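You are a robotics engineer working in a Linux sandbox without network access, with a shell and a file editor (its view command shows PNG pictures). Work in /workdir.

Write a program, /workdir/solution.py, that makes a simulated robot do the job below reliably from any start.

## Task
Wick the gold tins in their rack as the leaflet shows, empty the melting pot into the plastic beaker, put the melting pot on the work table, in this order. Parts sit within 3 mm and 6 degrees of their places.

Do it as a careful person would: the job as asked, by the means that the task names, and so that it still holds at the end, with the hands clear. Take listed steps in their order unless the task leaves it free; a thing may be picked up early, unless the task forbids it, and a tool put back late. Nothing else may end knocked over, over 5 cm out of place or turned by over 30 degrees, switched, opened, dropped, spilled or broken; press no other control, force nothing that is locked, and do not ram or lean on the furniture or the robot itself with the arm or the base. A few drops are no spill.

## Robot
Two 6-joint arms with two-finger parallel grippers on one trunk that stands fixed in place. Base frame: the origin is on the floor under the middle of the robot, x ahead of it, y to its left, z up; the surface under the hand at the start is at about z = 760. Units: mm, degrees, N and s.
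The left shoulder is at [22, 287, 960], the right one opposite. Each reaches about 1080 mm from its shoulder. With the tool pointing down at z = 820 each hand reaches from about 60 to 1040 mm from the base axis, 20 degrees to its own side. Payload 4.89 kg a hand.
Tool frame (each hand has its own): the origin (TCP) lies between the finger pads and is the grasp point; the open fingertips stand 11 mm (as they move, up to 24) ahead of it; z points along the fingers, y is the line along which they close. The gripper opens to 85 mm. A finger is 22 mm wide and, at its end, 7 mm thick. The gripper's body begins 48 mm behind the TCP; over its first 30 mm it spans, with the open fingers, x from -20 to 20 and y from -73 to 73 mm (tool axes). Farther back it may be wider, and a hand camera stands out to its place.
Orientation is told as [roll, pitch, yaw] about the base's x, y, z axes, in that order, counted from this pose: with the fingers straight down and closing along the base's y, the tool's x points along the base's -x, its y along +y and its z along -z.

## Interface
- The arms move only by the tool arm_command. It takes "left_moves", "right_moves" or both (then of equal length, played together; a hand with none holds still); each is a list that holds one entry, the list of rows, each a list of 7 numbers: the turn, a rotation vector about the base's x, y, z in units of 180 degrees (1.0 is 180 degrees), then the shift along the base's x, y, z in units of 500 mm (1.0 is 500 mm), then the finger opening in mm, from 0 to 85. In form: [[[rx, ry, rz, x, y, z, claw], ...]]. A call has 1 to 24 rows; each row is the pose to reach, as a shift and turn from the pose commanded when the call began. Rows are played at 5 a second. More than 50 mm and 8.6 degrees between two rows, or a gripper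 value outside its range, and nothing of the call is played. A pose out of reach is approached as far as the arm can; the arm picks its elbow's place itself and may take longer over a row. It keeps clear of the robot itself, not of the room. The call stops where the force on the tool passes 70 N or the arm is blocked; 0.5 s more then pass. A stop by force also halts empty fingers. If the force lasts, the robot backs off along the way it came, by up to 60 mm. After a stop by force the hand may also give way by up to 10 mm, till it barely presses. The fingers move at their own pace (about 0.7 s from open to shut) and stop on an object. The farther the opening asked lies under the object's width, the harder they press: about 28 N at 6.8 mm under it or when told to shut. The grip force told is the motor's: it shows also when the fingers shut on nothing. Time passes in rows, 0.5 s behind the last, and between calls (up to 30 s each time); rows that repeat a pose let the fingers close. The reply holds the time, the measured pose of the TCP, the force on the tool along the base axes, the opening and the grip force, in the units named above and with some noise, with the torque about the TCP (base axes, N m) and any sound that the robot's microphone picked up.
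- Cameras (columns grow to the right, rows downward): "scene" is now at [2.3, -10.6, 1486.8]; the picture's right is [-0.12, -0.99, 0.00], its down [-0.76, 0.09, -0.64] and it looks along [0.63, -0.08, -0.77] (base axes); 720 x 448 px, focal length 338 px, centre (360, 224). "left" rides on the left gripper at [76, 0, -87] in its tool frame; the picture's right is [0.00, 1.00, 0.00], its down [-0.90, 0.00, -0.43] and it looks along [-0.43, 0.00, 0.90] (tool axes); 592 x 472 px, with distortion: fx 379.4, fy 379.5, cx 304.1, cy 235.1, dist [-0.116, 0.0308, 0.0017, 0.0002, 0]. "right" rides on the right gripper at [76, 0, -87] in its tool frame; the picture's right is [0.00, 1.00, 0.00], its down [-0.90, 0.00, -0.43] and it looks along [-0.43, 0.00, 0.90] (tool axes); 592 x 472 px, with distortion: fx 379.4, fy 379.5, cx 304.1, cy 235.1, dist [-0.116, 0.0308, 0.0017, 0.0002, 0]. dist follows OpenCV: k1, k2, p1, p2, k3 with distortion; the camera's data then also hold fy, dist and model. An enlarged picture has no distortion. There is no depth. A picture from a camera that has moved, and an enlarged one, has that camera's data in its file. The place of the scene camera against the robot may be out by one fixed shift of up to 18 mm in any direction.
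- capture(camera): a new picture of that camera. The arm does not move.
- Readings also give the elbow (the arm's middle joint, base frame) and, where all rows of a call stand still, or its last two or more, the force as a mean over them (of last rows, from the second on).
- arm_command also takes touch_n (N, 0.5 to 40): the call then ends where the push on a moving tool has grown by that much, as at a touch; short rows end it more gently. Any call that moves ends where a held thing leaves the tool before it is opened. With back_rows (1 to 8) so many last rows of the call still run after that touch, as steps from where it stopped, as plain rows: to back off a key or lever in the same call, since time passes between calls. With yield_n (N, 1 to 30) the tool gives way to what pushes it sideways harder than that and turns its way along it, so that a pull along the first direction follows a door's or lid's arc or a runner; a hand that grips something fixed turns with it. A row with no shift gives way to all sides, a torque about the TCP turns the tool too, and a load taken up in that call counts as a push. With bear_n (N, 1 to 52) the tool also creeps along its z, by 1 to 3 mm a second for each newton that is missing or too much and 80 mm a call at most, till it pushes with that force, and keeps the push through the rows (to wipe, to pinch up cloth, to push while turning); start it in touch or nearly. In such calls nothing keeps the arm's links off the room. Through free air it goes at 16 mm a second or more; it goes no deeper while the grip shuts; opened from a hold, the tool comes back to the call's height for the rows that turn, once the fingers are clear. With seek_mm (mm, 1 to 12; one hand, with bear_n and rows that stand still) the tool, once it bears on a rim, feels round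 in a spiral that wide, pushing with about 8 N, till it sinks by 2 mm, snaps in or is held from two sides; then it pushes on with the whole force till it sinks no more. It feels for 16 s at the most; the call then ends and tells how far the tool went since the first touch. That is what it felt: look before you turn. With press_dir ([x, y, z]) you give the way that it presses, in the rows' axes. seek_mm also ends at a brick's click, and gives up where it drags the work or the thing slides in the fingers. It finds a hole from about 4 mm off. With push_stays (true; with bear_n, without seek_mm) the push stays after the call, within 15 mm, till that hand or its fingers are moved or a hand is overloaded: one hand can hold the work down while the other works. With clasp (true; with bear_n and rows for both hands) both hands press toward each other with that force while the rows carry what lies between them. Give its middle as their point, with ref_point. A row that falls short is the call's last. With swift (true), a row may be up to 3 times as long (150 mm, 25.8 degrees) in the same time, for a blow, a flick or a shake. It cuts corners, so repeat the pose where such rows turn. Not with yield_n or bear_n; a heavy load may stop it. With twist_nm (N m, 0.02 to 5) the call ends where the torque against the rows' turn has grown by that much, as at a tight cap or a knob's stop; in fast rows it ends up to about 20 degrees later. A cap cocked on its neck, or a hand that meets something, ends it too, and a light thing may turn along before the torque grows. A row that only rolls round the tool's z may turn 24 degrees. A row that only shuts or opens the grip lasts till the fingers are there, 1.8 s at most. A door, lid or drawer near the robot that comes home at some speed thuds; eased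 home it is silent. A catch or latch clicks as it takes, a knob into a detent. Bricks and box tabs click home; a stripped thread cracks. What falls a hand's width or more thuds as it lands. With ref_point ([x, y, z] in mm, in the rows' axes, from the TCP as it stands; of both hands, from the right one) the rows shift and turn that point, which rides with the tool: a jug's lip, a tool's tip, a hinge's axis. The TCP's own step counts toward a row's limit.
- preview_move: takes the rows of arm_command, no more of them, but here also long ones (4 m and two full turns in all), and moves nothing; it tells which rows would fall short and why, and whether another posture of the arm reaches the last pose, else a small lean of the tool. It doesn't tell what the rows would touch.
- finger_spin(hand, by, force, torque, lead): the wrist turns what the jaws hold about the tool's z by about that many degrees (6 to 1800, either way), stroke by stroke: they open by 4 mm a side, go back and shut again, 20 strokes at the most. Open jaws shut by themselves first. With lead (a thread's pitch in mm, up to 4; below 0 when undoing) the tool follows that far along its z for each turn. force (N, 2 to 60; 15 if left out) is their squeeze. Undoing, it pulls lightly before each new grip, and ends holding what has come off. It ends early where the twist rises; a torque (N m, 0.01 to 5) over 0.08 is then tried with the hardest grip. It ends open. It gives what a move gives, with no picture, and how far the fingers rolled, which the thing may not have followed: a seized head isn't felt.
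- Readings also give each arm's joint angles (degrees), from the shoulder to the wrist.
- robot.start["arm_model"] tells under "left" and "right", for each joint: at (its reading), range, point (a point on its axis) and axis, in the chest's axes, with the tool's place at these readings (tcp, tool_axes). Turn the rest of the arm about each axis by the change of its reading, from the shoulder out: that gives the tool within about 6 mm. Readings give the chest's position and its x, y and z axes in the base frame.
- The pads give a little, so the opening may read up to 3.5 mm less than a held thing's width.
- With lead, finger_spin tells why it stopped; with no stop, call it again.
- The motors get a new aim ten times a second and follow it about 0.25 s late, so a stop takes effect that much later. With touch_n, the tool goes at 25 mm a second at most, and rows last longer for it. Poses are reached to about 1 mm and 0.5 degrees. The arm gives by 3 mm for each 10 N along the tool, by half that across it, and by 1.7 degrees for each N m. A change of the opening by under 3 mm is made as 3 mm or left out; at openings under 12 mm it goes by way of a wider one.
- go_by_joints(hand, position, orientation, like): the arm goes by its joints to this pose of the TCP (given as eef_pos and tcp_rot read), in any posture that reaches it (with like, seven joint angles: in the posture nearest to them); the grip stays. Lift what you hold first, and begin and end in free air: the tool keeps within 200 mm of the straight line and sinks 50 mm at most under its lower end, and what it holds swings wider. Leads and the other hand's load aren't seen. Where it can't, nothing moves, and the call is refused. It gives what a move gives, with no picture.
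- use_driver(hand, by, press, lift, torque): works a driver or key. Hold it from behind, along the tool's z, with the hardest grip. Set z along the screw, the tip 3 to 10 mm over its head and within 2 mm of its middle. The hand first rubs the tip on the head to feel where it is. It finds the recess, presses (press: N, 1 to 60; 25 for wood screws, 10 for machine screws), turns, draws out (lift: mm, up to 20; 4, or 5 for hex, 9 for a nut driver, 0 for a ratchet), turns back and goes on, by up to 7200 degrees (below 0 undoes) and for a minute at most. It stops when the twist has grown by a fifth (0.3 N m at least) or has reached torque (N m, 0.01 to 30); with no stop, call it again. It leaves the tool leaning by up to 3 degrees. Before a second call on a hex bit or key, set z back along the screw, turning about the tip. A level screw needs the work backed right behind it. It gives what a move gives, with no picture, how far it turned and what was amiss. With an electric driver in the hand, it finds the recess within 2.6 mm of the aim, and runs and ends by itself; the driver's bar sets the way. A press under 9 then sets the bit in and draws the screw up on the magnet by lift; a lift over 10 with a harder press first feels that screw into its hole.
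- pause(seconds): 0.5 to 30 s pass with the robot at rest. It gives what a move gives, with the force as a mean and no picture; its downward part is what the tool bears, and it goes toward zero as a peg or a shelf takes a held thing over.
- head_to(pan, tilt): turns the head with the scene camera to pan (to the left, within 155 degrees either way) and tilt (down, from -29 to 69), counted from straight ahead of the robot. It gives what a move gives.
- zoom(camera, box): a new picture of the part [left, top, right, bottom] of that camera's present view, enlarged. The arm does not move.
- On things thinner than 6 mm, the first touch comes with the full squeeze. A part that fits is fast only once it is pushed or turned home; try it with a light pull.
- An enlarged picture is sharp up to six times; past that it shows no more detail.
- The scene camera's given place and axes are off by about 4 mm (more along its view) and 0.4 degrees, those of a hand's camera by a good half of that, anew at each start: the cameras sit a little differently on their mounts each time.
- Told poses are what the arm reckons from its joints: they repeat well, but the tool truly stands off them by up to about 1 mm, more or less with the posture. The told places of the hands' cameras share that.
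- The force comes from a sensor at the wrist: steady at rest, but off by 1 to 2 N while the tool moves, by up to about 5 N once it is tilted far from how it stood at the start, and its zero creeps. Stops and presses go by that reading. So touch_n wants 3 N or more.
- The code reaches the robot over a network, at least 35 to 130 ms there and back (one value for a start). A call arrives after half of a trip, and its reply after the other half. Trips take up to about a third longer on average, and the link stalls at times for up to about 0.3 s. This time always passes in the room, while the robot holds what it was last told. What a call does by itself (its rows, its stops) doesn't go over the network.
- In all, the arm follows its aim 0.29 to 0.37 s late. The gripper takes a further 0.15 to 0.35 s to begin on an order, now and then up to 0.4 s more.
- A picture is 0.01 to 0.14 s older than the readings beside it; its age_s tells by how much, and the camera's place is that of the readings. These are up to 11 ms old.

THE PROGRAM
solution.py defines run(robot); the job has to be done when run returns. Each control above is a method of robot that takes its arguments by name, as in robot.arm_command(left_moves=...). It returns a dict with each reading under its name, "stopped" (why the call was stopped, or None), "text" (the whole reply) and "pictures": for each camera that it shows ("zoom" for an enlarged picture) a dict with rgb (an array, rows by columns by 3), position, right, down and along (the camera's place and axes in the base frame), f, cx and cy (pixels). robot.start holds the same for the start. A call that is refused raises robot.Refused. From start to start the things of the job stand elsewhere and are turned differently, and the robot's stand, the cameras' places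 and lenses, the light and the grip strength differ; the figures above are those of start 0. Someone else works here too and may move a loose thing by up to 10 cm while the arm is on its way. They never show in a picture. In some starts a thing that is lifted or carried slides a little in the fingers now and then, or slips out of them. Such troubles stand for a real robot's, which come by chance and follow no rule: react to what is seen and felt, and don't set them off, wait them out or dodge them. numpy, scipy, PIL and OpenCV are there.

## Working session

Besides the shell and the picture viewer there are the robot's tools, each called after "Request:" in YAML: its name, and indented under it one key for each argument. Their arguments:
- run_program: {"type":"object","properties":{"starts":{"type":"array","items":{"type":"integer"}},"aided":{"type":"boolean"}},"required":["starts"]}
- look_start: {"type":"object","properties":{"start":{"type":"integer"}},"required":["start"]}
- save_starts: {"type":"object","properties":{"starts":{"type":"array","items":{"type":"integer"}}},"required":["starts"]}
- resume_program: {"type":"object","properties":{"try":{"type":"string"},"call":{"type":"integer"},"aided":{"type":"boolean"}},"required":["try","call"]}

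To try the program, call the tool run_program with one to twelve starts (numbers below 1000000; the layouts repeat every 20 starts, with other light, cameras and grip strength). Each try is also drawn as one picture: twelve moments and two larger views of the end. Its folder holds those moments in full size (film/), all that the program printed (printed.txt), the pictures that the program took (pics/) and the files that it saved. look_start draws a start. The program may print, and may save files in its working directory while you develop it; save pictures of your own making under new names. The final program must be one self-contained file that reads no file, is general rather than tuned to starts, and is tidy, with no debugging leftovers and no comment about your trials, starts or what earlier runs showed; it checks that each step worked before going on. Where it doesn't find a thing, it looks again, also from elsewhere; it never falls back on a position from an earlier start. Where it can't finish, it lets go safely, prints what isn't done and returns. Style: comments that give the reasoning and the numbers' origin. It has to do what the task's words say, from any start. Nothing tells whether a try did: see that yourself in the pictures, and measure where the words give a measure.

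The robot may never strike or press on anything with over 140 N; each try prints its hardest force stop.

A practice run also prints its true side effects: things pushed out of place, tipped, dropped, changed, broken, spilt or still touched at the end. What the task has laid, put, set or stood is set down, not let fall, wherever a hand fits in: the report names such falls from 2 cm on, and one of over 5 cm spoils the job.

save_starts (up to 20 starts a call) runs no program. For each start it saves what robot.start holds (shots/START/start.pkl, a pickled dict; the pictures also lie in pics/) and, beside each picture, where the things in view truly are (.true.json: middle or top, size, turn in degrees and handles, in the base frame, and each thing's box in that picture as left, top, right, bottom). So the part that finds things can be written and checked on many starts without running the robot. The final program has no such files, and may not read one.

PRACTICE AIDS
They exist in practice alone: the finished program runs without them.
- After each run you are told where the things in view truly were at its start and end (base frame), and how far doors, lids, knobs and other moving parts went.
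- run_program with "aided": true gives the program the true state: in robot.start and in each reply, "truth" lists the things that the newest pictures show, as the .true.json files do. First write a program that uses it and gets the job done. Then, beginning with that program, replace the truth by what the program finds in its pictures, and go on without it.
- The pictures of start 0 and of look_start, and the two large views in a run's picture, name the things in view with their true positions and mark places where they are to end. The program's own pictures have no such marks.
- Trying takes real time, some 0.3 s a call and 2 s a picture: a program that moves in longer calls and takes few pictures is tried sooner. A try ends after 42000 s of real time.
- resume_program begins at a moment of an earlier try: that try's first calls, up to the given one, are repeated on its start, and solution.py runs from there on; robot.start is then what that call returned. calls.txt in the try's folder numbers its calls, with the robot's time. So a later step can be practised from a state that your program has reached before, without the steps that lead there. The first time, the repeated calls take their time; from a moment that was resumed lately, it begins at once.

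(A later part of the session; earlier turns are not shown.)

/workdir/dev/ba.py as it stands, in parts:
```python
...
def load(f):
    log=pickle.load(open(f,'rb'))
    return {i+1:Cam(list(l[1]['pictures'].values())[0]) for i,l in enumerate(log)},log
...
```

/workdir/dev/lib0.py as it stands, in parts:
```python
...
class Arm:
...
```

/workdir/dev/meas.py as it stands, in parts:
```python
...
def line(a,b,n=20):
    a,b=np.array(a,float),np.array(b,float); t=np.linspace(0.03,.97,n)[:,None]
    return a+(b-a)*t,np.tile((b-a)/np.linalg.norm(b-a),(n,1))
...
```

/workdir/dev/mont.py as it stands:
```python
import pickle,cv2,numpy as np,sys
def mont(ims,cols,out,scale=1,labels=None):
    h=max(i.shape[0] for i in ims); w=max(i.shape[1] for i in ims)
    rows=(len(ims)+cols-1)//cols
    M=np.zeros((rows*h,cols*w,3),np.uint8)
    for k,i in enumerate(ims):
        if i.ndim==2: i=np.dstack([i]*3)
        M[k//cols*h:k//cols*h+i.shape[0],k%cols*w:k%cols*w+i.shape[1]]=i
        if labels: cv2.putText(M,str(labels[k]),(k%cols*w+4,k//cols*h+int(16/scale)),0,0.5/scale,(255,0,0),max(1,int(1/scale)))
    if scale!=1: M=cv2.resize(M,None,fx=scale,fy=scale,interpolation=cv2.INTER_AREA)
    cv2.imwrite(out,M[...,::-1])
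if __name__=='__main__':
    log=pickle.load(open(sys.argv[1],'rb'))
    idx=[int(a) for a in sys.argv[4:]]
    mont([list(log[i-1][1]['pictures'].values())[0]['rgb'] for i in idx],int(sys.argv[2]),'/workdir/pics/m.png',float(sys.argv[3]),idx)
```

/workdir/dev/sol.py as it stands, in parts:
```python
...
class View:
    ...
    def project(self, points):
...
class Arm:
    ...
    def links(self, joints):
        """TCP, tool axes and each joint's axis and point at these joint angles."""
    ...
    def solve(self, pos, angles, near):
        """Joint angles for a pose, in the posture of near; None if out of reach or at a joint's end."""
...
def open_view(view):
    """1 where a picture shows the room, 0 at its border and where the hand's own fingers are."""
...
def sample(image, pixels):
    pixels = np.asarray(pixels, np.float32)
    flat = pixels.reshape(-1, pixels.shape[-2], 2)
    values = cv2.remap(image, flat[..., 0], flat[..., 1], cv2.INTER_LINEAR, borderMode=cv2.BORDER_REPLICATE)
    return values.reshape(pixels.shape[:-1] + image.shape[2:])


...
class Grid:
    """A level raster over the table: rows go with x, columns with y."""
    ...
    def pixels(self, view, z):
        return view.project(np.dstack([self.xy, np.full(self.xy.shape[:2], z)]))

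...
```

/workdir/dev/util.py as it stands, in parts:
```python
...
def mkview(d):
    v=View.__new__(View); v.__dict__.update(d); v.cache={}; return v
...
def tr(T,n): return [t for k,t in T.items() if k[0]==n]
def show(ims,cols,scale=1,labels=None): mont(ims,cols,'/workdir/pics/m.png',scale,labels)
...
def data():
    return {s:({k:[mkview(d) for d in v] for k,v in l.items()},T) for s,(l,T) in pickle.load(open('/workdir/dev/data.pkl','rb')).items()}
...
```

```bash
cd /workdir/dev; python3 - <<'E'
from util import *
log,_=pickle.load(open('../runs/012_start0/log.pkl','rb')); ims=[]
for d,p in zip(log['v'],log['p']):
    v=mkview(d); print(p['op'])
    # rectify on plane through TCP facing the camera
    h=p['axes'][:,0] if abs(p['axes'][0,0])>.7 else p['axes'][:,1]
    a,b=np.meshgrid(np.arange(-120,120,.6),np.arange(-290,40,.6))
    P=p['pos']+a[...,None]*h+b[...,None]*p['axes'][:,2]
    im=sample(v.rgb,v.project(P))
    for x in range(-100,120,20): cv2.line(im,(int((x+120)/.6),0),(int((x+120)/.6),550),(255,255,0) if x else (255,0,0),1) if x%40==0 else 0
    for z in range(-280,40,40): cv2.line(im,(0,int((z+290)/.6)),(400,int((z+290)/.6)),(255,255,0) if z else (255,0,0),1)
    ims.append(np.clip(im*1.3,0,255).astype(np.uint8))
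show(ims[:2]+ims[2:5:2],4)
E
```

```text
85.2
85.2
19.5
0.0
40.0
```

View /workdir/pics/m.png

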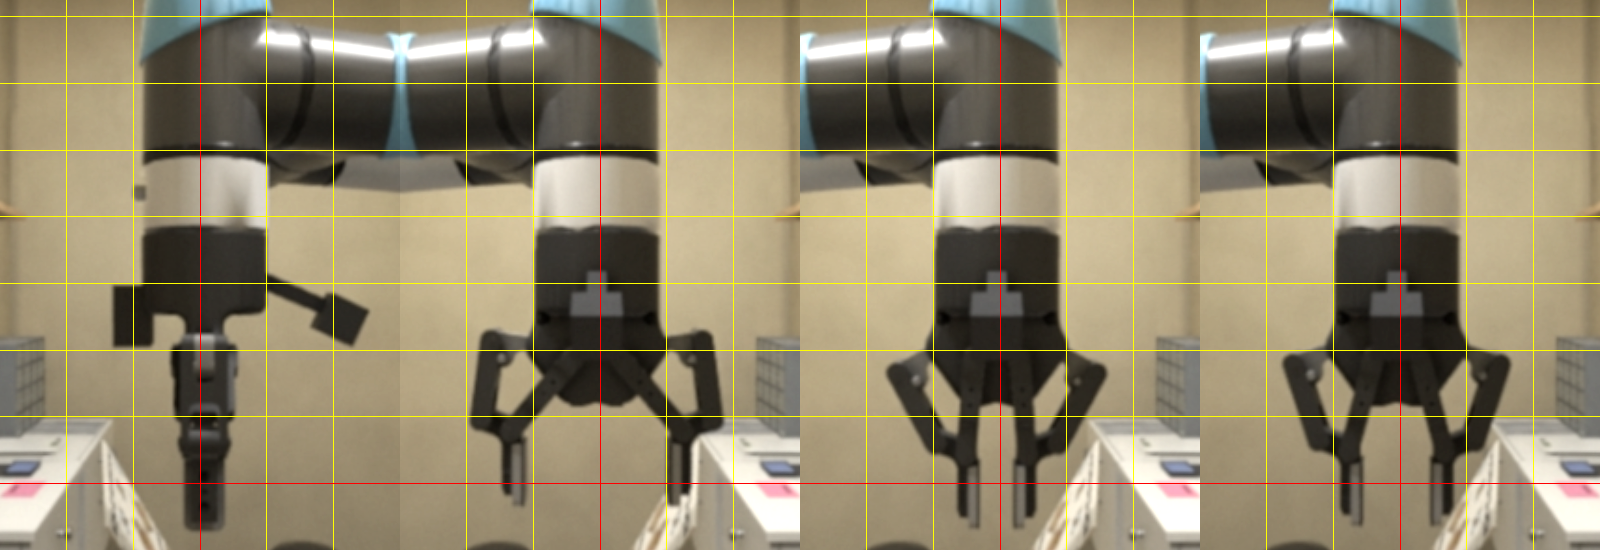

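```bash
cd /workdir/dev; python3 - <<'E'
from util import *
st=pickle.load(open('../shots/0/start.pkl','rb'))
class Rb: start=st
for n in('left','right'):
    A=Arm(Rb,n); tcp,tool,axes,pts=A.links(A.joints); print(tcp,A.pos); print(np.c_[axes,pts]); print(A.model['range'],st[n+'_elbow'])
    j=A.solve(np.array([600,-100,900.]),(20,10,0),A.joints); print(j, A.links(j)[3])
print(st.keys())
E
cat lib0.py | head -80
```

```text
[ 542.63  140.26 1144.9 ] [ 542.7  140.2 1144.5]
[[   0.      0.     -1.     60.    420.    960.1 ]
 [   0.28    0.96    0.     21.5   287.5   960.1 ]
 [   0.      0.      0.     21.5   287.5   960.1 ]
 [   0.28    0.96    0.    105.7   399.4  1382.2 ]
 [  -0.28   -0.96    0.    482.1   290.1  1386.94]
 [   0.96   -0.28   -0.    446.7   168.1  1386.94]
 [   0.     -0.      1.    542.67  140.23 1286.9 ]]
[[-170.0, 170.0], [-95.0, 112.0], [0.0, 0.0], [2.0, 164.0], [-66.0, 273.0], [-170.0, 170.0], [-175.0, 175.0]] [106.1, 399.1, 1382.0]
[ 31.07  42.31   0.    66.27 102.27  82.23  50.64] [[  60.    420.    960.1 ]
 [ -11.21  301.82  960.1 ]
 [ -11.21  301.82  960.1 ]
 [ 301.44  266.32 1274.38]
 [ 619.69   74.63 1149.43]
 [ 554.17  -34.2  1149.42]
 [ 622.95  -91.41 1039.92]]
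[ 557.62 -435.59 1165.49] [ 557.6 -435.8 1165.2]
[[   0.      0.      1.     60.   -420.    960.1 ]
 [   0.3     0.95    0.    101.33 -288.28  960.1 ]
 [   0.      0.      0.    101.33 -288.28  960.1 ]
 [   0.3     0.95    0.     50.81 -409.77 1384.91]
 [  -0.3    -0.95   -0.    424.26 -526.87 1407.54]
 [  -0.95    0.3     0.    462.2  -405.65 1407.54]
 [   0.     -0.     -1.    557.67 -435.55 1307.49]]
[[-170.0, 170.0], [-95.0, 112.0], [0.0, 0.0], [2.0, 164.0], [-66.0, 273.0], [-170.0, 170.0], [-175.0, 175.0]] [51.1, -409.8, 1384.9]
[ 18.44  29.09   0.    87.56 106.65  90.27  -1.54] [[  60.   -420.    960.1 ]
 [  16.39 -289.02  960.1 ]
 [  16.39 -289.02  960.1 ]
 [ 253.82 -348.01 1331.48]
 [ 586.28 -237.24 1155.72]
 [ 546.06 -116.76 1155.73]
 [ 623.2   -91.52 1039.83]]
dict_keys(['stopped', 'text', 'time', 'left_eef_pos', 'left_tcp_rot', 'left_contact_force', 'left_moment', 'left_opening', 'left_grip_force', 'left_joint angles', 'left_elbow', 'right_eef_pos', 'right_tcp_rot', 'right_contact_force', 'right_moment', 'right_opening', 'right_grip_force', 'right_joint angles', 'right_elbow', 'chest position', 'chest axes', 'head pan, tilt', 'pictures', 'arm_model'])
import numpy as np, cv2, pickle, os, sys
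from scipy.spatial.transform import Rotation as Rot, Slerp
DOWN=np.diag([-1.,1,-1])
CAM_P=np.array([76.,0,-87]); CAM_T=np.radians(25.56)
def ori(yaw=0,pitch=0,roll=0):
    return Rot.from_euler('xyz',[roll,pitch,yaw],degrees=True).as_matrix()@DOWN
class Arm:
    def __init__(s,robot,name):
        s.robot=robot; s.name=name; s.read(robot.start); s.claw=85
    def read(s,r):
        s.r=r
        s.p=np.array(r[s.name+'_eef_pos'],float)
        a=r[s.name+'_tcp_rot']; s.R=ori(a[2],a[1],a[0])
        s.F=np.array(r[s.name+'_contact_force']); s.M=np.array(r[s.name+'_moment']); s.opening=r[s.name+'_opening']; s.grip=r[s.name+'_grip_force']
        s.q=r[s.name+'_joint angles']
        return r
    def move(s,p=None,R=None,claw=None,step=40,turn=8,hold=0,**kw):
        p=s.p if p is None else np.array(p,float); R=s.R if R is None else R
        if claw is not None: s.claw=claw
        while True:
            d=p-s.p; w=Rot.from_matrix(R@s.R.T).as_rotvec()
            n=max(1,int(np.ceil(np.linalg.norm(d)/step)),int(np.ceil(np.degrees(np.linalg.norm(w))/turn)))
            m=min(n,24-hold)
            rows=[[*(w*k/n/np.pi),*(d*k/n/500),s.claw] for k in range(1,m+1)]
            rows+= [rows[-1]]*hold
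            rows=[[float(x) for x in r] for r in rows]
            r=s.read(s.robot.arm_command(**{s.name+'_moves':[rows]},**kw))
            if m==n or r['stopped']: return r
    def view(s,target,dist,yaw=0,tilt=25.56):
        # tilt: camera axis from vertical
        R=ori(yaw,-(tilt-25.56))
        al=R@np.array([-np.sin(CAM_T),0,np.cos(CAM_T)])
        c=np.array(target)-al*dist
        return s.move(c-R@CAM_P,R)
    def shot(s,box=None):
        r=s.robot.capture(camera=s.name) if box is None else s.robot.zoom(camera=s.name,box=box)
        r=dict(r); r['tcp']=(s.p.copy(),s.R.copy())
        return r
def truth(robot,name):
    return [t for t in robot.start['truth'] if t['name']==name]
def rz(a): return Rot.from_euler('z',a,degrees=True).as_matrix()
def rax(v,a): return Rot.from_rotvec(np.array(v)*np.radians(a)).as_matrix()
def rpy(R): return [float(a) for a in Rot.from_matrix(R@DOWN).as_euler('xyz',degrees=True)]
def fk(m,q):
    R=np.eye(3); t=np.array([0,0,960.]); A=[];P=[]
    for a,p,d in zip(np.array(m['axis']),np.array(m['point']),np.array(q)-m['at']):
        A.append(R@a); P.append(R@p+t)
        r=rax(a,d); t=t+R@(p-r@p); R=R@r
    return R@m['tcp']+t,R@np.array(m['tool_axes']).T,np.array(A),np.array(P)
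def ik(m,p,R,q):
    q=np.array(q,float)
    for i in range(100):
        p0,R0,A,P=fk(m,q)
        e=np.r_[(p-p0)/300,Rot.from_matrix(R@R0.T).as_rotvec()]
        if np.abs(e).max()<1e-4: return q
        J=np.vstack([np.cross(A,p0-P).T/300,A.T])
        d=np.linalg.solve(J.T@J+1e-3*np.eye(7),J.T@e); d*=min(1,.3/np.abs(d).max())
        q+=np.degrees(d)
def path(A,poses,**kw):
    for i in range(0,len(poses),24):
        rows=[[*map(float,Rot.from_matrix(R@A.R.T).as_rotvec()/np.pi),*map(float,(p-A.p)/500),A.claw] for p,R in poses[i:i+24]]
        r=A.read(A.robot.arm_command(**{A.name+'_moves':[rows]},**kw))
        if r['stopped']: print('STOP',r['stopped']); break
    return r
```

```bash
cd /workdir/dev; cat > t8.py <<'E'
from util import *
D=data(); ims=[]
for s in (22,26,27,32):
    l,T=D[s]; c=np.array(tr(T,'wicking rack')[0]['centre'])+[170,-50,0]
    g=Grid(c,(200,260),1.)
    for v in l['free']: ims.append((sample(v.rgb,g.pixels(v,759))*sample(open_view(v),g.pixels(v,759))[...,None]).astype(np.uint8)[::-1,::-1])
    v=l['scene'][0]; ims.append(sample(v.rgb,g.pixels(v,760))[::-1,::-1])
show(ims,3)
E
python3 t8.py
```

```text
(no output)
```

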